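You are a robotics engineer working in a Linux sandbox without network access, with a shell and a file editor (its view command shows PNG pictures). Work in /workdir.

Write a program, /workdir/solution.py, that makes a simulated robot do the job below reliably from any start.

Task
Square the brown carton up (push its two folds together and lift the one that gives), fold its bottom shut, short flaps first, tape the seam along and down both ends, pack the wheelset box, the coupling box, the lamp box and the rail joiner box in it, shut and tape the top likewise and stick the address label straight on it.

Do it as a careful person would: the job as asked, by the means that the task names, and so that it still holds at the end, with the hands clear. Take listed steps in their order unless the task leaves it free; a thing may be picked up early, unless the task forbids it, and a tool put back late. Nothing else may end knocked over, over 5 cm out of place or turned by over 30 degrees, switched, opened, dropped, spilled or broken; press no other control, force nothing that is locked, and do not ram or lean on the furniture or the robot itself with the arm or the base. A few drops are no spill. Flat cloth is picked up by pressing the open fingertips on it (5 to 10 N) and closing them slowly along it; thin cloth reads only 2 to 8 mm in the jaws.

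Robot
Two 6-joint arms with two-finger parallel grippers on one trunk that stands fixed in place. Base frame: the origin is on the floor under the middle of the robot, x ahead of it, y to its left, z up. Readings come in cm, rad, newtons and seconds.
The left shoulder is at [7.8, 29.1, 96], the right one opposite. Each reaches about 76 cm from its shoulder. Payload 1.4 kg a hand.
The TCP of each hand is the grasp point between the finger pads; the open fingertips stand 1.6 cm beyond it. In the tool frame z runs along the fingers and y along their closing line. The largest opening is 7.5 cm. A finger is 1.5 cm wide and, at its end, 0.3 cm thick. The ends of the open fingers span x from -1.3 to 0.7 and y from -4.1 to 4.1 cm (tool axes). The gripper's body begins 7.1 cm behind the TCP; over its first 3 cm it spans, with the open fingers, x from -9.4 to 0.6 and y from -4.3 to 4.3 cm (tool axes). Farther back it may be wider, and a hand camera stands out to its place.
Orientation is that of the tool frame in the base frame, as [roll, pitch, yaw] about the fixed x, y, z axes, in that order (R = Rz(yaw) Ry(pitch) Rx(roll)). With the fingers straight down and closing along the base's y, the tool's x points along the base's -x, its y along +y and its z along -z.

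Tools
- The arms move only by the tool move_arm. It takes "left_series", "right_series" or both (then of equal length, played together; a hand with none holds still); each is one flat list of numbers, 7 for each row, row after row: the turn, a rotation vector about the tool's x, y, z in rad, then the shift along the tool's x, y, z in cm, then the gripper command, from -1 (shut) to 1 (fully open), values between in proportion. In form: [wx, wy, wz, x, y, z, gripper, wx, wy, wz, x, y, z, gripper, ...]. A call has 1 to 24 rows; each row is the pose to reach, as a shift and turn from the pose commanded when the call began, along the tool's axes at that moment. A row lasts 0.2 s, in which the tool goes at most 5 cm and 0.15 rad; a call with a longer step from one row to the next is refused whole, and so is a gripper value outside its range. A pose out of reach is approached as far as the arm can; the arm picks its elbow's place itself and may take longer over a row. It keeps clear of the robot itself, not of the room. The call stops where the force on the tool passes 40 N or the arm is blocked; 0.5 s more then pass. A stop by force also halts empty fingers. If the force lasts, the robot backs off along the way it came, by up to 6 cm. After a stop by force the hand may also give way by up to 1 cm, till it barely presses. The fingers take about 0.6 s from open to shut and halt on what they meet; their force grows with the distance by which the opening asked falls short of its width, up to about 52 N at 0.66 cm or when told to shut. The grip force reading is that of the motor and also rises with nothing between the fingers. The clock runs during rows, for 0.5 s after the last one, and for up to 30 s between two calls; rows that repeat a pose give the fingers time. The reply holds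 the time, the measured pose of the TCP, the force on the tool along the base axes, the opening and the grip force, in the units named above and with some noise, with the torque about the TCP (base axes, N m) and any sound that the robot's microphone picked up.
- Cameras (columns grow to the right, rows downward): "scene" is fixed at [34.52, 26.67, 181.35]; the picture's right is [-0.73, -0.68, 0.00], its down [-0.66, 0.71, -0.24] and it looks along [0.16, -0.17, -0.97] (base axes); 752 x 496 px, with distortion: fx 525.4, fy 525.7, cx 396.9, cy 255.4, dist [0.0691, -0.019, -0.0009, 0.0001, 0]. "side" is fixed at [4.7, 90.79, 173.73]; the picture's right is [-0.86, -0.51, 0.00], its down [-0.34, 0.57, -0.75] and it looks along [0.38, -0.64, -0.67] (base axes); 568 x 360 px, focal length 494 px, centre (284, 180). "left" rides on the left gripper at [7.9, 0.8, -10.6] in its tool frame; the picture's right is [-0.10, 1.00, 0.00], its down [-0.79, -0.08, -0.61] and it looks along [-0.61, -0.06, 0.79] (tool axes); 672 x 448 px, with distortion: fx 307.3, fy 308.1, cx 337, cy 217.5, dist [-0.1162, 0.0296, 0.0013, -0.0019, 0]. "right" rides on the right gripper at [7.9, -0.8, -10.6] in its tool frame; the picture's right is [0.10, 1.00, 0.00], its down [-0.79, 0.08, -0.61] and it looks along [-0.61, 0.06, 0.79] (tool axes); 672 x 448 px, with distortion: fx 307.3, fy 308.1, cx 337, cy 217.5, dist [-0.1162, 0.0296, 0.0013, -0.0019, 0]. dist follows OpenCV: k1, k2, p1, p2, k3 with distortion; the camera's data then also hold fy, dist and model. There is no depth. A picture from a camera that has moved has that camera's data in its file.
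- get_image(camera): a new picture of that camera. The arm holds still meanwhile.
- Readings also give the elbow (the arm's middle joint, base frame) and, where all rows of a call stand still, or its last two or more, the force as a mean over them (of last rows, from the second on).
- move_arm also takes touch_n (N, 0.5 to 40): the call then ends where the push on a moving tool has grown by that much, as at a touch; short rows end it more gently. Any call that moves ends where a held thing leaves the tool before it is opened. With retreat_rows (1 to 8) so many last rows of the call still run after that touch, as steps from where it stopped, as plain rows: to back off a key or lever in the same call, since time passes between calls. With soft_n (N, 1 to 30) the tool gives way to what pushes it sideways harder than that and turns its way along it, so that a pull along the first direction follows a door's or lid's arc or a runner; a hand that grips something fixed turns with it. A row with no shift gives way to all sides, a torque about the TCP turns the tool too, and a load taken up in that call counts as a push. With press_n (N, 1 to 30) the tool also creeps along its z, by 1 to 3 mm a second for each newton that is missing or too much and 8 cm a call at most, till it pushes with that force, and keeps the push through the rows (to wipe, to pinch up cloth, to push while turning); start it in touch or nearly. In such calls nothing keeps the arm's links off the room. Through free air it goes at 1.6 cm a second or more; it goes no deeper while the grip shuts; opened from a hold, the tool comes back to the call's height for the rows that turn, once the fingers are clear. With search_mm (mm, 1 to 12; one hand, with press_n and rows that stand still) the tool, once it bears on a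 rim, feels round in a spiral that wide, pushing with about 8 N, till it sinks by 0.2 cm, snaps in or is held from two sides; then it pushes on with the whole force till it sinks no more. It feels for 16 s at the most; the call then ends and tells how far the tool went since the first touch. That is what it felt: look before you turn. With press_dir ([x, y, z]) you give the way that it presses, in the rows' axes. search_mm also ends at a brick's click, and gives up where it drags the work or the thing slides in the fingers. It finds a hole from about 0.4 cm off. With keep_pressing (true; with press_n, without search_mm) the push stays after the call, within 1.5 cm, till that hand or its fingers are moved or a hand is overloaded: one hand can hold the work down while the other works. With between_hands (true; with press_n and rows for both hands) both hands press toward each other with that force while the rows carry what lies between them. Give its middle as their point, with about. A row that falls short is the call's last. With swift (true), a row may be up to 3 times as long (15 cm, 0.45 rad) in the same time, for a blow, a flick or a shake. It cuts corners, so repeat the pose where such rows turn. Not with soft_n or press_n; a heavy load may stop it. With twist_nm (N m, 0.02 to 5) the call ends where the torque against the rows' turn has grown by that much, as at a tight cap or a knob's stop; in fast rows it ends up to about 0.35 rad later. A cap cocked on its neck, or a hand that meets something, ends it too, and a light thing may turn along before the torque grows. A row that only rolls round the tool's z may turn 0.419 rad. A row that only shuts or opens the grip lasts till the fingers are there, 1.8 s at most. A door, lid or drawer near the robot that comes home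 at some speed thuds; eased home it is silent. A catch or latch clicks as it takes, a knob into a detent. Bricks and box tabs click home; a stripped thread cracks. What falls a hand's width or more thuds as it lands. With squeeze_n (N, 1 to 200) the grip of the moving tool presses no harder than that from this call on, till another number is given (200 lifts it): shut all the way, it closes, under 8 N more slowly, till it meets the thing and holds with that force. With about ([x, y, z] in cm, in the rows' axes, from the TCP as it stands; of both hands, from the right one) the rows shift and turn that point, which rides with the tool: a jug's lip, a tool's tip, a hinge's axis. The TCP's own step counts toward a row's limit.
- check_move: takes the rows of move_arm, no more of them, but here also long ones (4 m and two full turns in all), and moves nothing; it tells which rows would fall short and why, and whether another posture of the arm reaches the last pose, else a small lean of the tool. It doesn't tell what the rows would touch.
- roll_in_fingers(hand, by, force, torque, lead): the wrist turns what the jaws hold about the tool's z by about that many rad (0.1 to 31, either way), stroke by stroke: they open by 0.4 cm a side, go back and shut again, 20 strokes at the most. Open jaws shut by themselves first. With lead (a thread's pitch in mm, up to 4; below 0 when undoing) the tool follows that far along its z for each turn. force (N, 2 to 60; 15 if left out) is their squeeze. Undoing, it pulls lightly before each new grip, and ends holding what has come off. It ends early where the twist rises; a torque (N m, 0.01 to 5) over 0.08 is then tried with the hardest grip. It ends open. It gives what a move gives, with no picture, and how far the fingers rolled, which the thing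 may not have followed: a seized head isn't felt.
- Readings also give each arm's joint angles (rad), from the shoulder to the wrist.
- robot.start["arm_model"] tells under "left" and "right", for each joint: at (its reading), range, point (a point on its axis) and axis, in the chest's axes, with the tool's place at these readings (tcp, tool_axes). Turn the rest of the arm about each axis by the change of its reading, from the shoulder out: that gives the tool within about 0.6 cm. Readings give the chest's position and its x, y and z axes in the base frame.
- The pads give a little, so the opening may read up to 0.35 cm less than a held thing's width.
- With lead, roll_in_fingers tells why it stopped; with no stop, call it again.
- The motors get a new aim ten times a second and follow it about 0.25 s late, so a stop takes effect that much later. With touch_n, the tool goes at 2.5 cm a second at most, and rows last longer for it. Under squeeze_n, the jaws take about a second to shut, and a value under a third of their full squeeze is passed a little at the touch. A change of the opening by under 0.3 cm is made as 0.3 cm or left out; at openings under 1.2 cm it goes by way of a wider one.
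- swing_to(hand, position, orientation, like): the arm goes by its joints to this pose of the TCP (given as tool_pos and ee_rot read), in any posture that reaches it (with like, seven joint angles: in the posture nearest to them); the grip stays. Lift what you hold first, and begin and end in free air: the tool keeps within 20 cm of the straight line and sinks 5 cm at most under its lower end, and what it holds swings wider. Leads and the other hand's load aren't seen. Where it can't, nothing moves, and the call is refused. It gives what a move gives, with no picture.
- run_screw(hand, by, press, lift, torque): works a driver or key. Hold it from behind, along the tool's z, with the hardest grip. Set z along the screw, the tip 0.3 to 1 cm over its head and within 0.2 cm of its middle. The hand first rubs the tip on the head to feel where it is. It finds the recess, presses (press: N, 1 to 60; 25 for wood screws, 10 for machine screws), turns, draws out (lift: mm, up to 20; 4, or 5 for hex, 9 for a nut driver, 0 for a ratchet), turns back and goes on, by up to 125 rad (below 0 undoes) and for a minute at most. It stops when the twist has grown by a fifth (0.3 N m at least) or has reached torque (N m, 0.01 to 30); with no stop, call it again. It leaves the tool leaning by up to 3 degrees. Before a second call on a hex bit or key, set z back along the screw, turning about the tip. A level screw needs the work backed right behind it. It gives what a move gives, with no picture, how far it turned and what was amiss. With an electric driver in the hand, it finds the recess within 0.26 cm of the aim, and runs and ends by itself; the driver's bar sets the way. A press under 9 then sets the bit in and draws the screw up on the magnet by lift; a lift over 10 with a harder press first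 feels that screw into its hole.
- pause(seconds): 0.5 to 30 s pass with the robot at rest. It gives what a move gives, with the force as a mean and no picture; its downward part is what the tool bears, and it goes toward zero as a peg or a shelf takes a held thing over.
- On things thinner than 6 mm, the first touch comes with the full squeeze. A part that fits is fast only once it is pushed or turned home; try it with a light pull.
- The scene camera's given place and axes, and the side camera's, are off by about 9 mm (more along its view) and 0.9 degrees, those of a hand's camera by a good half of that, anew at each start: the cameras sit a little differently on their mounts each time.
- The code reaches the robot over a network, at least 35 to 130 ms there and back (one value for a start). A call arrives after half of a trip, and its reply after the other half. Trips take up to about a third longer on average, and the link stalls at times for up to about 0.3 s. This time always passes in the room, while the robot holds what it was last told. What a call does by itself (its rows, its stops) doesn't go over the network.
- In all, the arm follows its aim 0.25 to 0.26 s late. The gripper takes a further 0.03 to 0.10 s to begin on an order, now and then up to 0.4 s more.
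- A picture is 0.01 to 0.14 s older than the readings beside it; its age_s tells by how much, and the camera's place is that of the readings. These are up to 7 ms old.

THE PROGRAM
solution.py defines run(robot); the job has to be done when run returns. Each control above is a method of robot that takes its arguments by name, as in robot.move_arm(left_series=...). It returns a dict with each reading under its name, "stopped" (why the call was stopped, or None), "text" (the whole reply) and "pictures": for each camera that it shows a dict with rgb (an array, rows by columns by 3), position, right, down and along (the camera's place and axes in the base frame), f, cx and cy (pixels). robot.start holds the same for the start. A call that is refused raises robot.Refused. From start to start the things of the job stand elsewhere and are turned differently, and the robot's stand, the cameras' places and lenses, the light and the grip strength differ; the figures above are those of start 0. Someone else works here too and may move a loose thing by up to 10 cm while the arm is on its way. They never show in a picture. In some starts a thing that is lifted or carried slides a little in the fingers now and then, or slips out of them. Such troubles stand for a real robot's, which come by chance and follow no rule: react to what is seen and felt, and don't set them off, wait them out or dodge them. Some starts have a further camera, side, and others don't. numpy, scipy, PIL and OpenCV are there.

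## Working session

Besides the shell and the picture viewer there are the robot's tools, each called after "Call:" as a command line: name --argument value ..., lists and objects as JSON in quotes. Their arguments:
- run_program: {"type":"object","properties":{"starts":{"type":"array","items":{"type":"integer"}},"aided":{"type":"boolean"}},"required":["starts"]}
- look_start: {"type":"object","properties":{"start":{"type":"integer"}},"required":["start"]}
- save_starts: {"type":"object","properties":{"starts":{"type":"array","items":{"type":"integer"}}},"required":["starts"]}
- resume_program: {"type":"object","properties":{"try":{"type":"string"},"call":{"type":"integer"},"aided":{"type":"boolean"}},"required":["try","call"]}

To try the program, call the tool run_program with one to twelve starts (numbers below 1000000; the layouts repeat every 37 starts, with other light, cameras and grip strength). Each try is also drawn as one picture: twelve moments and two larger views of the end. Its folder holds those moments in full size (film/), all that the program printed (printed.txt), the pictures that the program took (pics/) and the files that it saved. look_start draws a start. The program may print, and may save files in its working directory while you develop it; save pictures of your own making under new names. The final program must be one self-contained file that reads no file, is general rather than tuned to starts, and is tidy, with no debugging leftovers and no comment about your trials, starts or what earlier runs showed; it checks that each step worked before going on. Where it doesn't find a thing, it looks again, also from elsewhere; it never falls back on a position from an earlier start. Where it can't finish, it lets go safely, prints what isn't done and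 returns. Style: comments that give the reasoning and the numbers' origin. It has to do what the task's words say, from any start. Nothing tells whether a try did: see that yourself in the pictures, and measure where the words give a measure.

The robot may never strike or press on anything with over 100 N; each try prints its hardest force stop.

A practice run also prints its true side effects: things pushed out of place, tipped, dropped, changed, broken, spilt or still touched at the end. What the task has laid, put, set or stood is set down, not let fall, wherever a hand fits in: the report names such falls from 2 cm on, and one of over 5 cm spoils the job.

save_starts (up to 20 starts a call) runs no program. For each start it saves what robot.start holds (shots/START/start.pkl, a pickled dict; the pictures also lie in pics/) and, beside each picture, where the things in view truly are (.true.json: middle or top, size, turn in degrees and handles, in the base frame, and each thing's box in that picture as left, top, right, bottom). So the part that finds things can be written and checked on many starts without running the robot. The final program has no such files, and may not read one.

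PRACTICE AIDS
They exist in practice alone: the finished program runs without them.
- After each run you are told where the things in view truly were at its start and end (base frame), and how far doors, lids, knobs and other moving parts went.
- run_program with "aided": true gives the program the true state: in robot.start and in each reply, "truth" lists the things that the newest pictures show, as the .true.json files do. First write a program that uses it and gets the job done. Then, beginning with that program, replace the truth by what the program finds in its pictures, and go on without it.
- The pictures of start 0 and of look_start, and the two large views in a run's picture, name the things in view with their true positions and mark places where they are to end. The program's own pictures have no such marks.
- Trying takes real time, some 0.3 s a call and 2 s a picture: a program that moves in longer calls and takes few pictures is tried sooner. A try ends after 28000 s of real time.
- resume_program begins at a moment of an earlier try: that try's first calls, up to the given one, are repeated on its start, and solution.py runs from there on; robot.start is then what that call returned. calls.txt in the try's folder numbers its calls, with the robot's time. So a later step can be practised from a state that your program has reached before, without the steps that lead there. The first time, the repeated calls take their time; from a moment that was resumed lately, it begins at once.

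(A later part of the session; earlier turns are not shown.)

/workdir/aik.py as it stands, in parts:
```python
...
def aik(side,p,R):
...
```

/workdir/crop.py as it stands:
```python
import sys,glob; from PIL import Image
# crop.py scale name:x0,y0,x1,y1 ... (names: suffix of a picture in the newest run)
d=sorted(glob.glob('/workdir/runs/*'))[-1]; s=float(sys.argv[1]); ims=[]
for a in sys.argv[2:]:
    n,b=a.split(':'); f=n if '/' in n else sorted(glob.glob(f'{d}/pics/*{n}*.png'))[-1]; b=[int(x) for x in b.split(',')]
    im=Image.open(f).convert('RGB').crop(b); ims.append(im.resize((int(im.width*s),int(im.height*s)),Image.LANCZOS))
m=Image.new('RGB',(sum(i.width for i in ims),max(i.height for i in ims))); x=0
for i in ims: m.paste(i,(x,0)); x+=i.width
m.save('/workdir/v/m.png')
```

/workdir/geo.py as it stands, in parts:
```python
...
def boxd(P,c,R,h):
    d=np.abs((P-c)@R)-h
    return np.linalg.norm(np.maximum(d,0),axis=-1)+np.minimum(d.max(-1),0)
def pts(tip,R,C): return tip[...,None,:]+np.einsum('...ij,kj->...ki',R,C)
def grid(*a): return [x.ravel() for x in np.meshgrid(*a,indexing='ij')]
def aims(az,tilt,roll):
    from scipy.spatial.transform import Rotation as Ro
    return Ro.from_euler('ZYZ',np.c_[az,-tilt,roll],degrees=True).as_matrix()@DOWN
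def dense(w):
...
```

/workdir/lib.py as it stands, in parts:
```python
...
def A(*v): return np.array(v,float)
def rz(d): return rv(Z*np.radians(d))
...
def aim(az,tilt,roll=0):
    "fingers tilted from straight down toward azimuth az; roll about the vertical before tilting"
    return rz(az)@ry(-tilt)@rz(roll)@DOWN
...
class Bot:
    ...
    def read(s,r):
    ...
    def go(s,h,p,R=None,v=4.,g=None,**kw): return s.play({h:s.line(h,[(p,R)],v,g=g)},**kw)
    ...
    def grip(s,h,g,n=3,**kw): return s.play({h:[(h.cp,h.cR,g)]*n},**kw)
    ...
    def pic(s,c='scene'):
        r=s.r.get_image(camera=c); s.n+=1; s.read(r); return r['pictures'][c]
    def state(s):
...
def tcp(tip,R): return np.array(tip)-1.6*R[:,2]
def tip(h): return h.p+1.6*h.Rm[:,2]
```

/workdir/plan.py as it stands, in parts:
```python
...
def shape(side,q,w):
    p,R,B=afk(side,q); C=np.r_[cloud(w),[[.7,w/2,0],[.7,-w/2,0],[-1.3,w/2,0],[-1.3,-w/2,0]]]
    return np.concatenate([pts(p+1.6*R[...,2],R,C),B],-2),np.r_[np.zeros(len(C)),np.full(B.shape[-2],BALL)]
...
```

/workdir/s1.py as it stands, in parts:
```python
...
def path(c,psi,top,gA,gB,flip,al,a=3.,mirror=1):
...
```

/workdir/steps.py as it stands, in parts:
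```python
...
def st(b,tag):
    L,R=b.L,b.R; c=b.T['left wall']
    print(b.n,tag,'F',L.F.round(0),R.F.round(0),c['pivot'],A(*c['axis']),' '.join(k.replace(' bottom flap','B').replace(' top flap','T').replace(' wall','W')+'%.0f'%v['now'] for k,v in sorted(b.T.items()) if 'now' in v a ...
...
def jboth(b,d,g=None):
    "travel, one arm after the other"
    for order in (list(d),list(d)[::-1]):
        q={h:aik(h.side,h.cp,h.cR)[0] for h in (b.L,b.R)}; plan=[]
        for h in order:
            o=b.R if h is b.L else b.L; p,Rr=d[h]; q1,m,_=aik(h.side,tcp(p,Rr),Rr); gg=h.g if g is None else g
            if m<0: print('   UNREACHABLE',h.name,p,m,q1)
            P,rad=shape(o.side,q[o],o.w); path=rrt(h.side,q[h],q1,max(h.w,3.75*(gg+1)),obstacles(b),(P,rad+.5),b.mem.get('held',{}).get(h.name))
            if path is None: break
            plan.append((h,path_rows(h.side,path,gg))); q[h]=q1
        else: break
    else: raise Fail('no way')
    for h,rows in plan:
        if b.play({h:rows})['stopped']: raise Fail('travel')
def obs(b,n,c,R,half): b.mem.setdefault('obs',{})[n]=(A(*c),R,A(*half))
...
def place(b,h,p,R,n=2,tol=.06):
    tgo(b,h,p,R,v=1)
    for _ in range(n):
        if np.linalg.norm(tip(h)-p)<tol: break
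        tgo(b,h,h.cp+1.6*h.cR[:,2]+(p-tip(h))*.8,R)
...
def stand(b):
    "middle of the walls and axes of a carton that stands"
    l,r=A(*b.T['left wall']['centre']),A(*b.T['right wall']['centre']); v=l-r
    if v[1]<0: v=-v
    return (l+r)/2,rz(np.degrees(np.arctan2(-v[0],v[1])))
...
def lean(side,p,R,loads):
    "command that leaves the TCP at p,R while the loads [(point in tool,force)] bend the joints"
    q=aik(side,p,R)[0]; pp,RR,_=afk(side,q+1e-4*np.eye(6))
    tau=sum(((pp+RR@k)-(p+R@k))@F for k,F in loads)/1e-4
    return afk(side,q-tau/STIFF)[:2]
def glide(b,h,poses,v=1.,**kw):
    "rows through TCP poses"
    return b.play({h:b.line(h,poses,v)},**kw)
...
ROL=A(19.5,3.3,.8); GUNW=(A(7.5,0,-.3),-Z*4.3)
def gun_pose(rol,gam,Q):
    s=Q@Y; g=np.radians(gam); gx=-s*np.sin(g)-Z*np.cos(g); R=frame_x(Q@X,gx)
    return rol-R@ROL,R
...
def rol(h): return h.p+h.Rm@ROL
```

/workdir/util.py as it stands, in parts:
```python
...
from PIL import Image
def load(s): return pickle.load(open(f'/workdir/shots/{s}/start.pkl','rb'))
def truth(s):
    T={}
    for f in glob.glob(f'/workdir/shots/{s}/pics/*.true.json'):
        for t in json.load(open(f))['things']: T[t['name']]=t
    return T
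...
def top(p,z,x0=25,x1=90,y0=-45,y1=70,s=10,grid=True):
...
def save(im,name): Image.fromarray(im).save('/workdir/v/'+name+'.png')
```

```bash
cd /workdir; python3 - <<'E'
from util import *
for s in range(37):
    T=truth(s); d=load(s); B=T.get('spares board'); c=T.get('brown carton'); f=T.get('address label')
    C=None
    if B:
        yaw=np.radians(B['yaw']); u=np.array([np.cos(yaw),np.sin(yaw)]); v=np.array([-u[1],u[0]])
        C=np.array([np.array(B['centre'][:2])+a*u*B['size'][0]/2+b*v*B['size'][1]/2 for a in(1,-1) for b in (1,-1)]); C=C[np.argsort(-C[:,1])][:2]; C=C[np.argsort(C[:,0])].round().astype(int).tolist()
    print(s,c and (c['centre'][:2],c['yaw']),C,f and (f['centre'][:2],f['yaw']),'side' in d['pictures'])
E
python3 - <<'E'
import sys; sys.path.insert(0,'/workdir')
from util import *
ims=[]
for s in range(37):
    p=load(s)['pictures']['scene']; p={k:(np.array(v) if isinstance(v,list) else v) for k,v in p.items()}
    im=top(p,80,x0=22,x1=88,y0=-42,y1=62,s=2.3); cv2.putText(im,str(s),(2,im.shape[0]-3),0,.6,(255,255,255),2); ims.append(im)
while len(ims)%6: ims.append(ims[0]*0)
save(np.vstack([np.hstack(ims[i:i+6]) for i in range(0,len(ims),6)]),'m')
E
```

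```text
0 ([48.3, 27.5], -67.0) [[41, -3], [83, -4]] ([73.0, -13.2], -92.0) True
1 ([43.0, 20.5], -90.0) [[30, -8], [72, -8]] ([62.0, -17.5], -90.0) True
2 ([50.9, 20.3], -89.0) [[36, -7], [78, -9]] ([67.7, -18.0], -92.0) True
3 ([44.9, 33.0], -79.0) [[43, 2], [84, -9]] ([50.1, -10.1], 75.0) True
4 ([49.7, 16.8], -83.0) None ([72.0, -22.5], -90.0) True
5 ([43.0, 7.3], -93.0) [[30, -18], [72, -18]] ([62.0, -27.5], -90.0) True
6 ([48.5, 18.4], -94.0) [[35, -8], [77, -8]] ([67.0, -17.5], -90.0) True
7 ([52.4, 20.8], -105.0) None ([73.7, -22.6], -90.0) True
8 ([50.4, 17.5], -97.0) None ([72.0, -22.5], -90.0) True
9 None [[40, -4], [81, -13]] ([47.9, -15.4], 78.0) True
10 ([48.4, 25.7], -92.0) [[43, -3], [85, -3]] ([74.4, -12.6], -91.0) True
11 ([48.0, 15.5], -90.0) None ([67.0, -22.5], -90.0) True
12 ([49.0, 14.6], -84.0) None ([72.0, -22.5], -90.0) True
13 ([46.4, 23.3], -94.0) [[35, -8], [77, -8]] ([67.0, -17.5], -90.0) True
14 None [[36, -3], [78, -2]] ([68.6, -12.2], -89.0) True
15 None [[35, -8], [77, -8]] ([67.0, -17.5], -90.0) True
16 ([48.7, 25.3], -89.0) [[35, -3], [77, -3]] ([67.0, -12.5], -90.0) True
17 ([47.0, 18.9], -78.0) None ([67.0, -17.5], -90.0) True
18 None [[35, -3], [77, -3]] ([67.0, -12.5], -90.0) True
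19 ([51.4, 27.1], -85.0) [[46, -3], [86, -15]] ([74.1, -21.2], -107.0) True
20 ([45.2, 13.0], -92.0) None ([67.7, -28.8], -93.0) True
21 ([51.7, 28.0], -98.0) [[42, 2], [84, 0]] ([73.2, -8.8], -93.0) True
22 ([48.1, 21.7], -108.0) None ([69.6, -18.1], -91.0) True
23 None [[35, -3], [77, -3]] ([67.0, -12.5], -90.0) True
24 None None ([62.0, -27.5], -90.0) True
25 ([50.3, 10.7], -99.0) None ([74.0, -27.8], -90.0) True
26 None [[35, -18], [77, -18]] ([67.0, -27.5], -90.0) True
27 ([49.9, 22.5], -95.0) [[35, -8], [77, -8]] ([67.0, -17.5], -90.0) True
28 ([48.7, 25.8], -80.0) [[40, -3], [82, -3]] ([72.0, -12.5], -90.0) True
29 ([50.0, 12.7], -91.0) None ([67.0, -22.5], -90.0) True
30 ([45.5, 17.5], -86.0) None ([62.0, -17.5], -90.0) True
31 ([48.0, 20.5], -90.0) [[35, -8], [77, -8]] ([67.0, -17.5], -90.0) True
32 ([43.0, 15.5], -90.0) None ([62.0, -22.5], -90.0) True
33 ([48.0, 25.5], -90.0) [[35, -3], [77, -3]] ([67.0, -12.5], -90.0) True
34 ([48.0, 20.5], -90.0) None ([67.0, -17.5], -90.0) True
35 ([43.0, 15.5], -90.0) None ([62.0, -22.5], -90.0) True
36 None [[35, -3], [77, -3]] ([67.0, -12.5], -90.0) True
```

View /workdir/v/m.png

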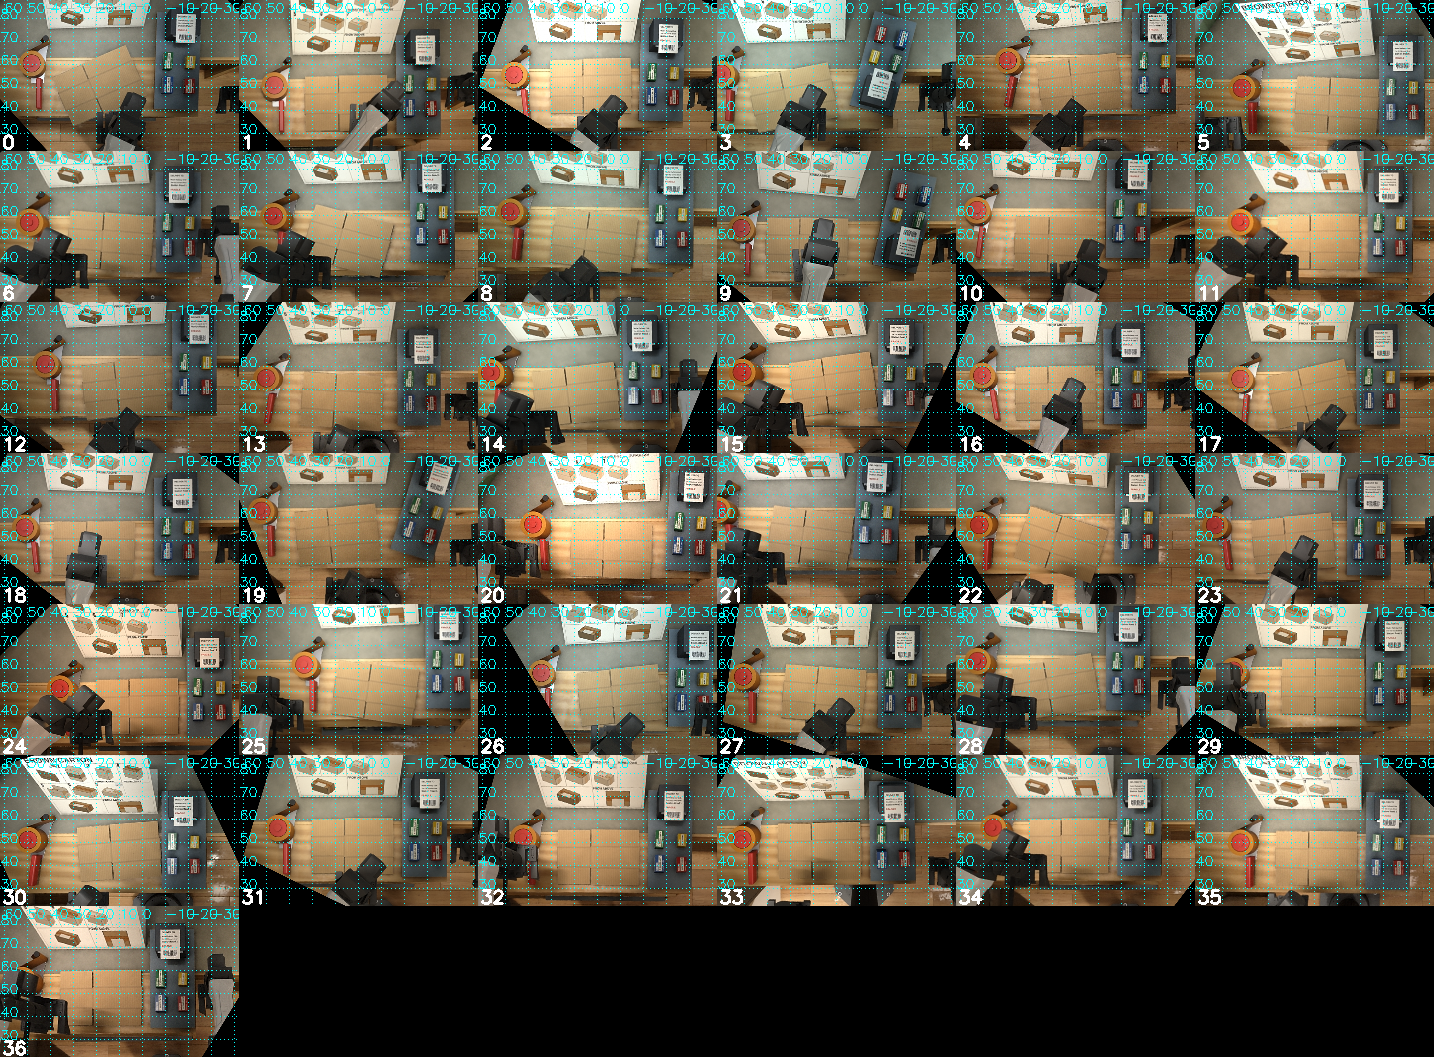

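```bash
cd /workdir; cat > s6.py <<'E'
from steps import *
az,ti,ro=grid(np.arange(80,150,5.),np.arange(30,91,5.),np.arange(-110,111,10.)); O=aims(az,ti,ro); C=dense(0)
for c in (A(48,15,0),A(45,12,0)):
 for ps in (-10,-20,-30):
  Q=rz(ps)
  for yh in (-6,0):
    P=pts(np.zeros((len(O),3)),O,C); low=P[:,:8,2].min(1); T=np.c_[np.full(len(O),4.4),np.full(len(O),yh),-low]; P=P+T[:,None]
    gx=np.where(P[...,1]<yh-2.5,P[...,0],9).min(1)
    d=boxd(P[:,24:],A(0,0,-10),np.eye(3),A(7.6,10.9,10)).min(1)
    m=np.min([aik(-1,c+T@Q.T+Z*z-1.6*(Q@O)[...,2],Q@O)[1] for z in (96.8,89.6)],0)
    ok=(gx>3.9)&(d>.25); s=np.where(ok,m,-9); out=''
    for i in np.argsort(-s)[[0,5,15]]: out+=f' | {az[i]:.0f},{ti[i]:.0f},{ro[i]:.0f} m{m[i]:.2f} gx{gx[i]:.1f} d{d[i]:.1f}'
    print(c[:2],ps,yh,out)
E
python3 s6.py
```

```text
[48. 15.] -10 -6  | 115,75,-10 m-0.13 gx4.0 d0.4 | 120,75,-20 m-0.46 gx4.7 d0.3 | 120,65,-40 m-0.65 gx3.9 d0.5
[48. 15.] -10 0  | 115,75,-10 m-0.29 gx4.0 d0.4 | 120,75,-20 m-0.58 gx4.7 d0.3 | 120,65,-30 m-0.80 gx4.5 d0.6
[48. 15.] -20 -6  | 115,75,-10 m0.38 gx4.0 d0.4 | 125,80,0 m0.17 gx4.9 d0.3 | 125,75,-20 m-0.09 gx4.9 d0.3
[48. 15.] -20 0  | 120,80,0 m0.12 gx4.1 d0.3 | 120,75,-10 m-0.07 gx4.8 d0.4 | 125,75,-20 m-0.32 gx4.9 d0.3
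[48. 15.] -30 -6  | 115,70,-10 m0.62 gx3.9 d0.6 | 120,75,-20 m0.48 gx4.7 d0.3 | 125,80,0 m0.35 gx4.9 d0.3
[48. 15.] -30 0  | 120,80,0 m0.44 gx4.1 d0.3 | 115,70,-10 m0.27 gx3.9 d0.6 | 125,75,-30 m0.04 gx4.9 d0.3
[45. 12.] -10 -6  | 115,75,-10 m0.12 gx4.0 d0.4 | 120,70,-10 m-0.21 gx4.5 d0.6 | 120,55,-20 m-0.38 gx4.0 d0.9
[45. 12.] -10 0  | 115,75,-10 m-0.01 gx4.0 d0.4 | 120,75,-20 m-0.30 gx4.7 d0.3 | 125,75,-10 m-0.53 gx5.0 d0.4
[45. 12.] -20 -6  | 115,70,-10 m0.44 gx3.9 d0.6 | 120,75,-20 m0.30 gx4.7 d0.3 | 125,75,-20 m0.16 gx4.9 d0.3
[45. 12.] -20 0  | 115,75,-10 m0.39 gx4.0 d0.4 | 120,75,-10 m0.22 gx4.8 d0.4 | 130,80,0 m-0.05 gx5.4 d0.3
[45. 12.] -30 -6  | 115,70,-10 m0.60 gx3.9 d0.6 | 120,65,-40 m0.54 gx3.9 d0.5 | 125,70,-10 m0.45 gx5.0 d0.6
[45. 12.] -30 0  | 115,75,-10 m0.61 gx4.0 d0.4 | 120,75,-30 m0.49 gx4.7 d0.3 | 130,75,0 m0.32 gx4.9 d0.5
```

```bash
cd /workdir; cat > solution.py <<'E'
import sys; sys.path.insert(0,'/workdir')
from steps import *
def run(robot):
    b=Bot(robot); L,R=b.L,b.R; b.verbose=False; b.odd='heard: rip'
    c,Q=stand(b)
    def to(y,z,gam,F,x=1.2,v=.5):
        r=glide(b,L,[lean(1,*gun_pose(c+Q@A(x,y,z),gam,Q),[GUNW,(ROL,Q@A(*F))])],v=v)
        odd=[l for l in r['text'].split('\n') if not l.startswith(('t:','left','right_','chest'))]
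        print(b.n,gam,Q.T@(rol(L)-c),odd,Q.T@L.F,b.T['left wall']['pivot'])
    glide(b,R,[(R.p+Z*.5,R.Rm),(R.p+Z*5,R.Rm)],v=1); b.pic('scene'); c,Q=stand(b); obs(b,'carton',c-Z*3.5,Q,(7.5,10.8,8.4))
    O=Q@aim(117,75,-10); P=c+Q@A(5,-6,4.9+.65); print(aik(-1,tcp(P,O),O)[1])
    jboth(b,{R:(P+Z*2.5,O)},-1); glide(b,R,[lean(-1,tcp(P,O),O,[(Z*1.6,Z*F)]) for F in (0,14)],v=.5); st(b,'held'); print(Q.T@(tip(R)-c))
    to(10,14,10,(0,0,0),v=2); to(-14,12,0,(0,0,0),v=2); to(-13.5,0,0,(0,0,0),v=1.5); b.pic('right'); b.pic('scene')
    to(-12,0,0,(0,-2,0)); to(-12,0,0,(0,-6,0)); to(-12,2,0,(0,-6,0)); to(-12,4.2,0,(0,-6,0)); b.pic('right')
    to(-12.5,4.6,0,(0,0,0)); to(-12.5,6.8,0,(0,0,0),v=1); to(-10.3,6.8,5,(0,0,0))
    to(-10.3,6.1,5,(0,0,4)); to(-10.3,6.1,5,(0,0,8)); to(-6,6.1,15,(0,-1,8)); b.pic('right'); b.pic('scene')
    to(2,6.1,25,(0,-1,8)); to(10.3,6.1,38,(0,-1,8)); b.pic('scene'); st(b,'end')
    to(10.5,6.6,45,(0,0,0)); to(12.6,6.4,55,(0,0,0)); to(12.6,4.2,58,(0,0,0));to(12.1,4.2,58,(0,6,0));to(12.1,0,58,(0,6,1)); to(12.3,0,33,(0,4,0)); to(24,6,10,(0,0,0),v=2); b.pic('side'); b.pic('scene')
E
```

```text
(no output)
```

Call:
resume_program --try "052_start31" --call 134 --aided true

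```text
start 31: the program ran to its end; ended at 364 s after 39 calls; force stops 0; side effects: pk gun is still touched; picture: runs/056_start31/film.png
truly, at the start (base frame, cm): brown carton middle [48.0, 20.5, 80.2], turned -90.0 degrees; wheelset box middle [45.0, -12.7, 83.1], turned 0.0 degrees; brown carton inside top [44.0, 20.5, 87.6], turned -90.0 degrees; coupling box middle [44.9, -22.1, 82.6], turned 2.0 degrees; lamp box middle [55.3, -12.7, 82.8], turned -2.0 degrees; rail joiner box middle [55.0, -22.1, 82.7], turned -2.0 degrees; address label middle [67.0, -17.5, 88.9], turned -90.0 degrees; spares board middle [56.0, -17.5, 80.7], turned -90.0 degrees; brown carton back bottom flap middle [39.7, 6.0, 81.1], turned to 0.0 degrees (shut 90.0, open 0.0); brown carton right bottom flap middle [40.1, 2.7, 80.4], turned to -0.0 degrees (shut 90.0, open 0.0); brown carton front bottom flap middle [39.7, 20.5, 80.2], turned to 0.0 degrees (shut 90.0, open 0.0); brown carton left bottom flap middle [40.1, 23.8, 80.8], turned to 0.0 degrees (shut 90.0, open 0.0); brown carton back wall middle [48.0, 6.0, 81.1], turned to 178.0 degrees (shut 90.0, open 0.0); label feeder middle [69.6, -17.5, 85.1], turned -90.0 degrees; brown carton right wall middle [48.0, 2.7, 80.4], turned to 2.0 degrees (shut 90.0, open 0.0); brown carton left wall middle [48.0, 23.8, 80.8], turned to 2.0 degrees (shut 90.0, open 0.0)
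truly, at the end (base frame, cm): brown carton middle [55.6, 48.1, 91.9], turned -109.0 degrees; wheelset box middle [45.0, -12.7, 83.1], turned 0.0 degrees; brown carton inside top [62.6, 45.7, 95.8], turned -109.0 degrees; coupling box middle [44.9, -22.1, 82.6], turned 2.0 degrees; lamp box middle [55.3, -12.7, 82.8], turned -2.0 degrees; rail joiner box middle [55.0, -22.1, 82.7], turned -2.0 degrees; address label middle [67.0, -17.5, 88.9], turned -90.0 degrees; red tape gun middle [57.2, 34.6, 113.0], turned -96.0 degrees; brown carton right bottom flap middle [60.4, 39.1, 96.1], turned to 89.7 degrees (shut 90.0, open 0.0); brown carton front bottom flap middle [59.1, 46.9, 96.5], turned to 90.0 degrees (shut 90.0, open 0.0); brown carton back bottom flap middle [66.2, 44.5, 96.5], turned to 89.4 degrees (shut 90.0, open 0.0); brown carton right wall middle [59.2, 35.6, 91.9], turned to 89.8 degrees (shut 90.0, open 0.0); brown carton back wall middle [69.7, 43.3, 91.9], turned to 90.2 degrees (shut 90.0, open 0.0); brown carton right top flap middle [59.2, 35.6, 84.0], turned to 0.3 degrees (shut 90.0, open 0.0); brown carton front top flap middle [55.6, 48.1, 83.6], turned to 0.7 degrees (shut 90.0, open 0.0); spares board middle [56.0, -17.5, 80.7], turned -90.0 degrees
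truly, parts that move: brown carton back bottom flap turns from 90 (shut) to 0 (open) degrees: 0 at the start, 0 to 89.8 on the way, 89.4 at the end; brown carton right bottom flap turns from 90 (shut) to 0 (open) degrees: -0 at the start, -0 to 90 on the way, 89.7 at the end; brown carton front bottom flap turns from 90 (shut) to 0 (open) degrees: 0 at the start, 0 to 90.3 on the way, 90 at the end; brown carton left bottom flap turns from 90 (shut) to 0 (open) degrees: 0 at the start, 0 to 90 on the way, 89.7 at the end; brown carton back wall turns from 90 (shut) to 0 (open) degrees: 178 at the start, 90.1 to 178 on the way, 90.2 at the end; brown carton right wall turns from 90 (shut) to 0 (open) degrees: 2 at the start, 2 to 89.9 on the way, 89.8 at the end; brown carton left wall turns from 90 (shut) to 0 (open) degrees: 2 at the start, 2 to 89.9 on the way, 89.8 at the end; brown carton right top flap turns from 90 (shut) to 0 (open) degrees: 0.4 at the start, 0.3 to 0.4 on the way, 0.3 at the end
-0.25035442273857483
   UNREACHABLE right [54.85  6.9  99.95] -0.31644381891306866 [-0.38  1.21  0.24  1.13  2.83  0.81]
   !! ["right hand out of reach, approached as far as the arm can: row 18 (row 18: the arm would meet the robot's body; short by 0.4 cm an"]
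142 held F [-0. -0. -4.] [-0.  1.  1.] [61.3, 22.3, 91.9] [0. 0. 1.] backB90 backT18 frontB90 leftB90 leftW90 rightB90
[-17.   -56.68  -9.19]
143 10 [ 1.75 10.11 14.62] [] [ 2.41  0.66 -1.5 ] [61.3, 22.3, 91.9]
144 0 [  1.24 -14.19  12.03] [] [-2.28  1.14 -5.9 ] [61.3, 22.3, 91.9]
145 0 [  1.44 -13.52   0.36] [] [ 0.66 -0.13 -3.  ] [61.3, 22.3, 91.9]
148 0 [  1.14 -10.29   0.  ] [] [ 0.44 -1.23 -3.4 ] [61.3, 22.3, 91.9]
149 0 [-0.09 -6.58 -0.11] [] [ 0.49 -0.28 -5.4 ] [61.3, 22.3, 91.9]
150 0 [-0.11 -6.62  1.65] [] [ 0.3  -0.33 -3.8 ] [61.3, 22.3, 91.9]
151 0 [-0.11 -6.59  3.85] [] [ 0.15 -0.17 -3.8 ] [61.3, 22.3, 91.9]
153 0 [  1.44 -12.44   4.88] [] [-0.07 -0.12 -2.7 ] [61.3, 22.3, 91.9]
154 0 [  1.58 -12.52   7.03] [] [-0.36 -0.2  -5.2 ] [61.3, 22.3, 91.9]
155 5 [  1.62 -10.22   7.04] [] [-1.6  -0.23 -5.7 ] [62.5, 27.8, 91.9]
156 5 [-0.21 -9.53  4.18] [] [ 0.87  0.24 -4.1 ] [62.5, 27.8, 91.9]
157 5 [-2.11 -8.78  2.08] [] [-0.18  0.68 -3.5 ] [62.5, 27.8, 91.9]
158 15 [-2.96 -3.88  1.12] [] [ 0.03 -0.51 -3.4 ] [63.7, 29.2, 91.9]
161 25 [-2.46  3.43  1.42] [] [-1.33 -1.19 -5.4 ] [66.8, 35.9, 91.9]
163 38 [-0.55 11.89  2.55] [] [-2.37 -1.58 -4.9 ] [70.1, 44.3, 91.9]
164 end F [-3. -1. -5.] [-0. -0. -1.] [70.1, 44.3, 91.9] [0. 0. 1.] backB89 backT18 frontB90 leftB90 leftW90 rightB90
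165 45 [ 1.58 10.85  6.79] [] [-2.02 -0.96 -5.6 ] [70.1, 44.3, 91.9]
166 55 [ 1.41 12.88  6.53] [] [-2.38 -2.3  -4.4 ] [70.1, 44.3, 91.9]
167 58 [ 1.43 12.69  4.49] [] [-2.82 -2.22 -4.3 ] [70.1, 44.4, 91.9]
168 58 [-0.68  8.74  5.48] [] [ 1.97  2.3  -3.9 ] [70.1, 44.5, 91.9]
169 58 [-0.89  8.54  1.6 ] [] [-0.3   0.33 -1.9 ] [70.1, 44.5, 91.9]
170 33 [0.34 9.29 0.56] [] [ 0.13  0.66 -4.  ] [70.1, 44.5, 91.9]
171 10 [ 1.76 24.43  6.93] [] [-2.27 -0.41 -5.9 ] [72.9, 53.3, 91.9]
```

```bash
cd /workdir
sed -i "s/if m<0: print('   UNREACHABLE',h.name,p,m,q1)/if m<0: raise Fail(f'UNREACHABLE {h.name} {p} {m} {q1}')/" steps.py
python3 - <<'E'
s=open('solution.py').read()
s=s.replace("    glide(b,R,[(R.p+Z*.5,R.Rm),","""    T=rz(-12); c1=A(48,13,c[2]); glide(b,R,[(c1+T@(R.cp-c),T@R.cR)],v=.4)
    glide(b,R,[(R.p+Z*.5,R.Rm),""")
s=s.replace("print(aik(-1,tcp(P,O),O)[1])","print(c,Q[0],aik(-1,tcp(P,O),O)[1])")
open('solution.py','w').write(s)
E
```

```text
(no output)
```

Call:
resume_program --try "052_start31" --call 134 --aided true

```text
start 31: the program ran to its end; ended at 345 s after 36 calls; force stops 0; side effects: carton back bottom is still touched; pk gun is still touched; picture: runs/057_start31/film.png
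truly, at the start (base frame, cm): brown carton middle [48.0, 20.5, 80.2], turned -90.0 degrees; wheelset box middle [45.0, -12.7, 83.1], turned 0.0 degrees; brown carton inside top [44.0, 20.5, 87.6], turned -90.0 degrees; coupling box middle [44.9, -22.1, 82.6], turned 2.0 degrees; lamp box middle [55.3, -12.7, 82.8], turned -2.0 degrees; rail joiner box middle [55.0, -22.1, 82.7], turned -2.0 degrees; address label middle [67.0, -17.5, 88.9], turned -90.0 degrees; spares board middle [56.0, -17.5, 80.7], turned -90.0 degrees; brown carton back bottom flap middle [39.7, 6.0, 81.1], turned to 0.0 degrees (shut 90.0, open 0.0); brown carton right bottom flap middle [40.1, 2.7, 80.4], turned to -0.0 degrees (shut 90.0, open 0.0); brown carton front bottom flap middle [39.7, 20.5, 80.2], turned to 0.0 degrees (shut 90.0, open 0.0); brown carton left bottom flap middle [40.1, 23.8, 80.8], turned to 0.0 degrees (shut 90.0, open 0.0); brown carton back wall middle [48.0, 6.0, 81.1], turned to 178.0 degrees (shut 90.0, open 0.0); label feeder middle [69.6, -17.5, 85.1], turned -90.0 degrees; brown carton right wall middle [48.0, 2.7, 80.4], turned to 2.0 degrees (shut 90.0, open 0.0); brown carton left wall middle [48.0, 23.8, 80.8], turned to 2.0 degrees (shut 90.0, open 0.0)
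truly, at the end (base frame, cm): brown carton middle [61.6, 19.5, 92.1], turned -176.0 degrees; wheelset box middle [45.0, -12.7, 83.1], turned 0.0 degrees; brown carton inside top [62.1, 11.9, 95.7], turned -176.0 degrees; coupling box middle [44.9, -22.1, 82.6], turned 2.0 degrees; lamp box middle [55.3, -12.7, 82.8], turned -2.0 degrees; address label middle [67.0, -17.5, 88.9], turned -90.0 degrees; red tape gun middle [59.9, 32.0, 113.3], turned -161.0 degrees; brown carton right bottom flap middle [55.1, 11.5, 96.0], turned to 89.7 degrees (shut 90.0, open 0.0); brown carton back bottom flap middle [62.3, 8.2, 96.2], turned to 89.9 degrees (shut 90.0, open 0.0); brown carton back wall middle [62.5, 4.7, 91.5], turned to 90.4 degrees (shut 90.0, open 0.0); brown carton right wall middle [51.4, 11.4, 91.8], turned to 89.6 degrees (shut 90.0, open 0.0); brown carton front bottom flap middle [61.9, 15.6, 96.5], turned to 89.7 degrees (shut 90.0, open 0.0); brown carton right top flap middle [51.3, 11.7, 83.9], turned to -1.3 degrees (shut 90.0, open 0.0); brown carton back top flap middle [62.4, 6.2, 83.5], turned to 18.7 degrees (shut 90.0, open 0.0); brown carton left bottom flap middle [69.0, 12.4, 96.0], turned to 89.7 degrees (shut 90.0, open 0.0); brown carton left wall middle [72.7, 12.8, 91.8], turned to 89.6 degrees (shut 90.0, open 0.0)
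truly, parts that move: brown carton back bottom flap turns from 90 (shut) to 0 (open) degrees: 0 at the start, 0 to 90 on the way, 89.9 at the end; brown carton right bottom flap turns from 90 (shut) to 0 (open) degrees: -0 at the start, -0 to 90 on the way, 89.7 at the end; brown carton front bottom flap turns from 90 (shut) to 0 (open) degrees: 0 at the start, 0 to 90.3 on the way, 89.7 at the end; brown carton left bottom flap turns from 90 (shut) to 0 (open) degrees: 0 at the start, 0 to 90 on the way, 89.7 at the end; brown carton back wall turns from 90 (shut) to 0 (open) degrees: 178 at the start, 90.2 to 178 on the way, 90.4 at the end; brown carton right wall turns from 90 (shut) to 0 (open) degrees: 2 at the start, 2 to 89.8 on the way, 89.6 at the end; brown carton left wall turns from 90 (shut) to 0 (open) degrees: 2 at the start, 2 to 89.8 on the way, 89.6 at the end; brown carton right top flap turns from 90 (shut) to 0 (open) degrees: 0.3 at the start, -1.4 to 2.5 on the way, -1.3 at the end
[52.3 12.1 91.9] [0.92 0.4  0.  ] 0.16068900284108054
139 held F [-1. -0. -3.] [ 0.  0. 19.] [63.3, 18.7, 91.9] [0. 0. 1.] backB90 backT18 frontB90 frontT5 leftB90 leftW90 rightB90
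[ 4.85 -6.08  5.29]
140 10 [ 1.77 10.04 14.86] [] [-0.78  0.53 -5.9 ] [63.3, 18.7, 91.9]
141 0 [  1.21 -14.17  12.37] [] [-1.83  0.94 -5.6 ] [63.3, 18.7, 91.9]
142 0 [  1.39 -13.4    0.35] [] [ 1.1   0.48 -2.3 ] [63.3, 18.7, 91.9]
145 0 [  1.45 -11.92   0.19] [] [-1.92 -1.61 -4.9 ] [63.3, 18.7, 91.9]
146 0 [  1.43 -11.49   0.23] [] [-0.31 -6.25 -4.  ] [63.3, 18.7, 91.9]
147 0 [  1.28 -11.41   1.83] ['heard: rip'] [ 0.5  -6.11 -5.4 ] [63.3, 18.7, 91.9]
148 0 [  1.22 -11.28   4.  ] ['heard: rip'] [-0.92 -4.88 -5.5 ] [63.3, 18.7, 91.9]
150 0 [  1.65 -12.4    5.06] [] [-0.18 -0.08 -3.4 ] [63.3, 18.7, 91.9]
151 0 [  1.71 -12.59   7.25] [] [-2.04  0.42 -5.6 ] [63.3, 18.7, 91.9]
152 5 [  1.56 -10.25   7.24] [] [ 1.12 -0.06 -4.3 ] [63.3, 18.7, 91.9]
153 5 [  0.54 -11.41   5.16] ['heard: rip'] [ 0.57 -2.04 -2.  ] [63.3, 18.7, 91.9]
154 5 [ -2.17 -11.41   1.94] [] [ 0.4  -2.66 -3.9 ] [63.3, 18.7, 91.9]
   !! ['heard: snap']
155 15 [-3.22 -8.19  1.51] ['heard: snap'] [-0.98 -5.23 -4.  ] [63.3, 18.7, 91.9]
158 25 [-3.62 -0.75  1.9 ] [] [-3.35 -4.31 -1.9 ] [72.8, 7.0, 91.5]
160 38 [-0.12 12.11  2.82] [] [ 0.81 -0.85 -3.7 ] [73.0, 5.6, 91.5]
161 end F [ 0. -1. -4.] [-1. -0. 18.] [73.0, 5.6, 91.5] [ 0.   -0.03  1.  ] backB90 backT19 frontB90 frontT5 leftB90 leftW90 rightB90
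162 45 [ 1.53 10.79  6.91] [] [-1.4  -2.03 -5.  ] [73.0, 5.6, 91.5]
163 55 [ 1.33 12.98  6.58] [] [-1.4  -1.05 -4.4 ] [73.0, 5.6, 91.5]
164 58 [ 1.45 12.8   4.4 ] [] [ 0.09  0.8  -2.4 ] [73.0, 5.6, 91.5]
165 58 [-0.63  8.6   5.54] [] [ 1.41  0.51 -4.2 ] [73.0, 5.6, 91.5]
166 58 [-0.81  8.64  1.01] [] [ 0.84 -1.16 -2.7 ] [73.0, 5.6, 91.5]
167 33 [0.26 9.11 0.41] [] [ 0.39  1.59 -4.7 ] [73.0, 5.5, 91.5]
168 10 [ 1.94 24.42  6.9 ] [] [-3.02 -2.09 -4.7 ] [73.0, 5.5, 91.5]
```

```bash
cd /workdir
cat > solution.py <<'E'
import sys; sys.path.insert(0,'/workdir')
from steps import *
def run(robot):
    b=Bot(robot); L,R=b.L,b.R; b.verbose=False; b.odd='heard: rip'
    c,Q=stand(b)
    def to(y,z,gam,F,x=1.2,v=.5):
        r=glide(b,L,[lean(1,*gun_pose(c+Q@A(x,y,z),gam,Q),[GUNW,(ROL,Q@A(*F))])],v=v)
        odd=[l for l in r['text'].split('\n') if not l.startswith(('t:','left','right_','chest'))]
        print(b.n,gam,Q.T@(rol(L)-c),odd,Q.T@L.F,b.T['left wall']['pivot'])
        return Q.T@(rol(L)-c)
    to(-11.4,5,0,(0,-4,0)); to(-11.4,5.8,0,(0,-4,0)); p=to(-9.8,6.2,0,(0,-2,0))
    if p[1]<-10.2: return
    to(-9,6.1,3,(0,-1,4)); to(-8,6.1,8,(0,-1,8)); to(-4,6.1,15,(0,-1,8)); b.pic('right'); b.pic('scene')
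    to(2,6.1,25,(0,-1,8)); to(6,6.1,30,(0,-1,8)); to(9.8,6.1,38,(0,-1,8)); b.pic('scene'); st(b,'end')
    to(10.5,6.6,45,(0,0,0)); to(13,6.4,55,(0,0,0)); to(13,4.2,58,(0,0,0));to(12.1,4.2,58,(0,6,0));to(12.1,0,58,(0,6,1)); to(12.3,0,33,(0,4,0)); to(24,6,10,(0,0,0),v=2); b.pic('side'); b.pic('scene'); b.pic('right')
    print([(g,round(float(aik(1,*gun_pose(c+Q@A(0,4,6),g,Q))[1]),2)) for g in (-20,-40,-55)])
E
```

```text
(no output)
```

Call:
resume_program --try "057_start31" --call 148 --aided true

```text
start 31: the program ran to its end; ended at 342 s after 22 calls; force stops 0; side effects: carton back bottom is still touched; pk gun is still touched; picture: runs/058_start31/film.png
truly, at the start (base frame, cm): brown carton middle [48.0, 20.5, 80.2], turned -90.0 degrees; wheelset box middle [45.0, -12.7, 83.1], turned 0.0 degrees; brown carton inside top [44.0, 20.5, 87.6], turned -90.0 degrees; coupling box middle [44.9, -22.1, 82.6], turned 2.0 degrees; lamp box middle [55.3, -12.7, 82.8], turned -2.0 degrees; rail joiner box middle [55.0, -22.1, 82.7], turned -2.0 degrees; address label middle [67.0, -17.5, 88.9], turned -90.0 degrees; spares board middle [56.0, -17.5, 80.7], turned -90.0 degrees; brown carton back bottom flap middle [39.7, 6.0, 81.1], turned to 0.0 degrees (shut 90.0, open 0.0); brown carton right bottom flap middle [40.1, 2.7, 80.4], turned to -0.0 degrees (shut 90.0, open 0.0); brown carton front bottom flap middle [39.7, 20.5, 80.2], turned to 0.0 degrees (shut 90.0, open 0.0); brown carton left bottom flap middle [40.1, 23.8, 80.8], turned to 0.0 degrees (shut 90.0, open 0.0); brown carton back wall middle [48.0, 6.0, 81.1], turned to 178.0 degrees (shut 90.0, open 0.0); label feeder middle [69.6, -17.5, 85.1], turned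 -90.0 degrees; brown carton right wall middle [48.0, 2.7, 80.4], turned to 2.0 degrees (shut 90.0, open 0.0); brown carton left wall middle [48.0, 23.8, 80.8], turned to 2.0 degrees (shut 90.0, open 0.0)
truly, at the end (base frame, cm): brown carton middle [45.9, 15.3, 91.9], turned -115.0 degrees; wheelset box middle [45.0, -12.7, 83.1], turned 0.0 degrees; brown carton inside top [52.7, 12.1, 95.8], turned -115.0 degrees; coupling box middle [44.9, -22.1, 82.6], turned 2.0 degrees; lamp box middle [55.3, -12.7, 82.8], turned -2.0 degrees; address label middle [67.0, -17.5, 88.9], turned -90.0 degrees; brown carton right bottom flap middle [49.8, 5.8, 96.0], turned to 90.0 degrees (shut 90.0, open 0.0); brown carton back bottom flap middle [56.1, 10.5, 96.4], turned to 90.3 degrees (shut 90.0, open 0.0); red tape gun middle [61.8, 31.4, 113.1], turned -110.0 degrees; brown carton right wall middle [48.2, 2.4, 91.9], turned to 89.8 degrees (shut 90.0, open 0.0); brown carton back wall middle [59.4, 9.0, 91.8], turned to 90.2 degrees (shut 90.0, open 0.0); brown carton front bottom flap middle [49.3, 13.7, 96.4], turned to 90.1 degrees (shut 90.0, open 0.0); brown carton right top flap middle [48.2, 2.5, 84.0], turned to 1.2 degrees (shut 90.0, open 0.0); brown carton left bottom flap middle [55.6, 18.5, 96.0], turned to 90.0 degrees (shut 90.0, open 0.0); brown carton back top flap middle [58.9, 9.2, 83.6], turned to 8.6 degrees (shut 90.0, open 0.0); brown carton left wall middle [57.2, 21.8, 91.9], turned to 89.8 degrees (shut 90.0, open 0.0)
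truly, parts that move: brown carton back bottom flap turns from 90 (shut) to 0 (open) degrees: 0 at the start, 0 to 90.3 on the way, 90.3 at the end; brown carton right bottom flap turns from 90 (shut) to 0 (open) degrees: -0 at the start, -0 to 90 on the way, 90 at the end; brown carton front bottom flap turns from 90 (shut) to 0 (open) degrees: 0 at the start, 0 to 90.3 on the way, 90.1 at the end; brown carton left bottom flap turns from 90 (shut) to 0 (open) degrees: 0 at the start, 0 to 90 on the way, 90 at the end; brown carton back wall turns from 90 (shut) to 0 (open) degrees: 178 at the start, 90.2 to 178 on the way, 90.2 at the end; brown carton right wall turns from 90 (shut) to 0 (open) degrees: 2 at the start, 2 to 89.8 on the way, 89.8 at the end; brown carton left wall turns from 90 (shut) to 0 (open) degrees: 2 at the start, 2 to 89.8 on the way, 89.8 at the end; brown carton right top flap turns from 90 (shut) to 0 (open) degrees: 0.3 at the start, 0.3 to 2.5 on the way, 1.2 at the end
149 0 [  1.96 -10.94   5.83] ['heard: rip'] [-0.26 -2.99 -2.  ] [63.7, 18.6, 91.8]
150 0 [ 1.22 -8.23  6.52] [] [-0.23 -0.22 -3.4 ] [63.7, 18.6, 91.8]
151 0 [ 1.33 -7.79  6.65] [] [ 2.11  0.21 -3.  ] [63.7, 18.6, 91.8]
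152 3 [ 1.42 -7.77  6.31] ['heard: rip'] [ 0.06 -1.08  3.8 ] [63.7, 18.6, 91.8]
153 8 [ 1.5  -7.24  6.07] [] [ 0.38 -0.82  4.5 ] [63.7, 18.6, 91.8]
   !! ['heard: rip, rip']
154 15 [ 1.49 -3.64  6.03] ['heard: rip, rip'] [ 0.42 -1.13  5.4 ] [63.7, 18.6, 91.8]
   !! ['heard: rip, rip, rip, rip']
157 25 [1.33 2.34 5.97] ['heard: rip, rip, rip, rip'] [ 1.96 -0.41  6.5 ] [63.7, 18.6, 91.8]
   !! ['heard: rip']
158 30 [1.42 6.22 5.92] ['heard: rip'] [-0.63 -1.95  4.2 ] [63.7, 18.6, 91.8]
   !! ['heard: rip, rip']
159 38 [1.36 9.89 5.87] ['heard: rip, rip'] [-0.12 -0.94  2.5 ] [63.7, 18.6, 91.8]
160 end F [-0. -1.  2.] [-0. -0. 18.] [63.7, 18.6, 91.8] [0. 0. 1.] backB90 backT8 frontB90 frontT4 leftB90 leftW90 rightB90
161 45 [ 1.47 10.86  6.88] [] [-1.98 -2.14 -5.3 ] [63.7, 18.6, 91.8]
162 55 [ 1.48 13.4   6.57] [] [-0.7 -1.1 -4. ] [63.7, 18.5, 91.8]
163 58 [ 1.5  13.26  4.44] [] [-0.66  0.47 -4.7 ] [63.8, 18.5, 91.8]
   !! ['heard: rip']
164 58 [ 1.08 11.65  4.72] ['heard: rip'] [-0.18  6.54 -1.6 ] [63.8, 18.5, 91.9]
165 58 [ 1.03 11.75 -0.07] ['heard: rip'] [-0.5   4.62 -3.4 ] [63.7, 18.5, 91.9]
   !! ['heard: snap']
166 33 [ 1.28 12.14 -0.07] ['heard: snap'] [ 1.17  5.29 -4.  ] [63.7, 18.6, 91.9]
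167 10 [ 1.74 24.43  6.9 ] [] [-3.2 -2.6 -6.5] [63.7, 18.6, 91.8]
[(-20, 1.05), (-40, 0.94), (-55, 0.75)]
```

```bash
cd /workdir; python3 crop.py 2.2 scene:150,190,400,390 side:160,140,360,300 right:236,100,436,300
```

```text
(no output)
```

View /workdir/v/m.png

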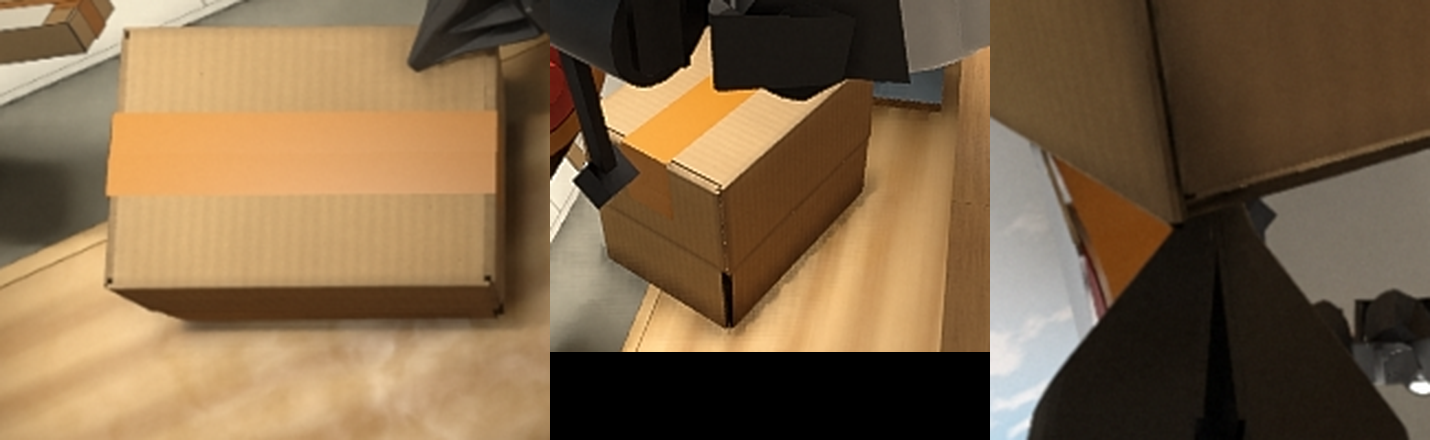

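```bash
cd /workdir
cat > solution.py <<'E'
import sys; sys.path.insert(0,'/workdir')
from steps import *
def run(robot):
    b=Bot(robot); L,R=b.L,b.R; b.verbose=False; b.odd='heard: rip'
    glide(b,R,[(R.p+Z*.5,R.Rm),(R.p+Z*4,R.Rm)],v=1); c,Q=stand(b); obs(b,'carton',c-Z*3.5,Q,(7.5,10.8,8.4))
    jboth(b,{R:(A(56,-17.5,94),aim(0,85,0))},-.3); b.pic('right')
    O=aim(0,88,-90)
    jboth(b,{R:(A(57,-17.5,90),O)},-.3); b.pic('right'); print(b.T['address label'],b.T['label feeder'])
    H=A(*b.T['address label']['centre'])-X*5.7
    place(b,R,H-X*1,O); b.pic('right'); place(b,R,H+X*1.6,O); b.pic('right'); b.grip(R,-1); print(b.n,R.w); b.pic('right')
    for d in (A(-2,0,0),A(-4,0,0),A(-5,0,1),A(0,0,6)):
        r=b.go(R,R.cp+d,v=.5); b.pic('right'); print(b.n,R.F,R.w,[l for l in r['text'].split('\n') if not l.startswith(('t:','left','right_','chest'))],b.T['address label'])
    b.pic('scene'); b.pic('side')
E
```

```text
(no output)
```

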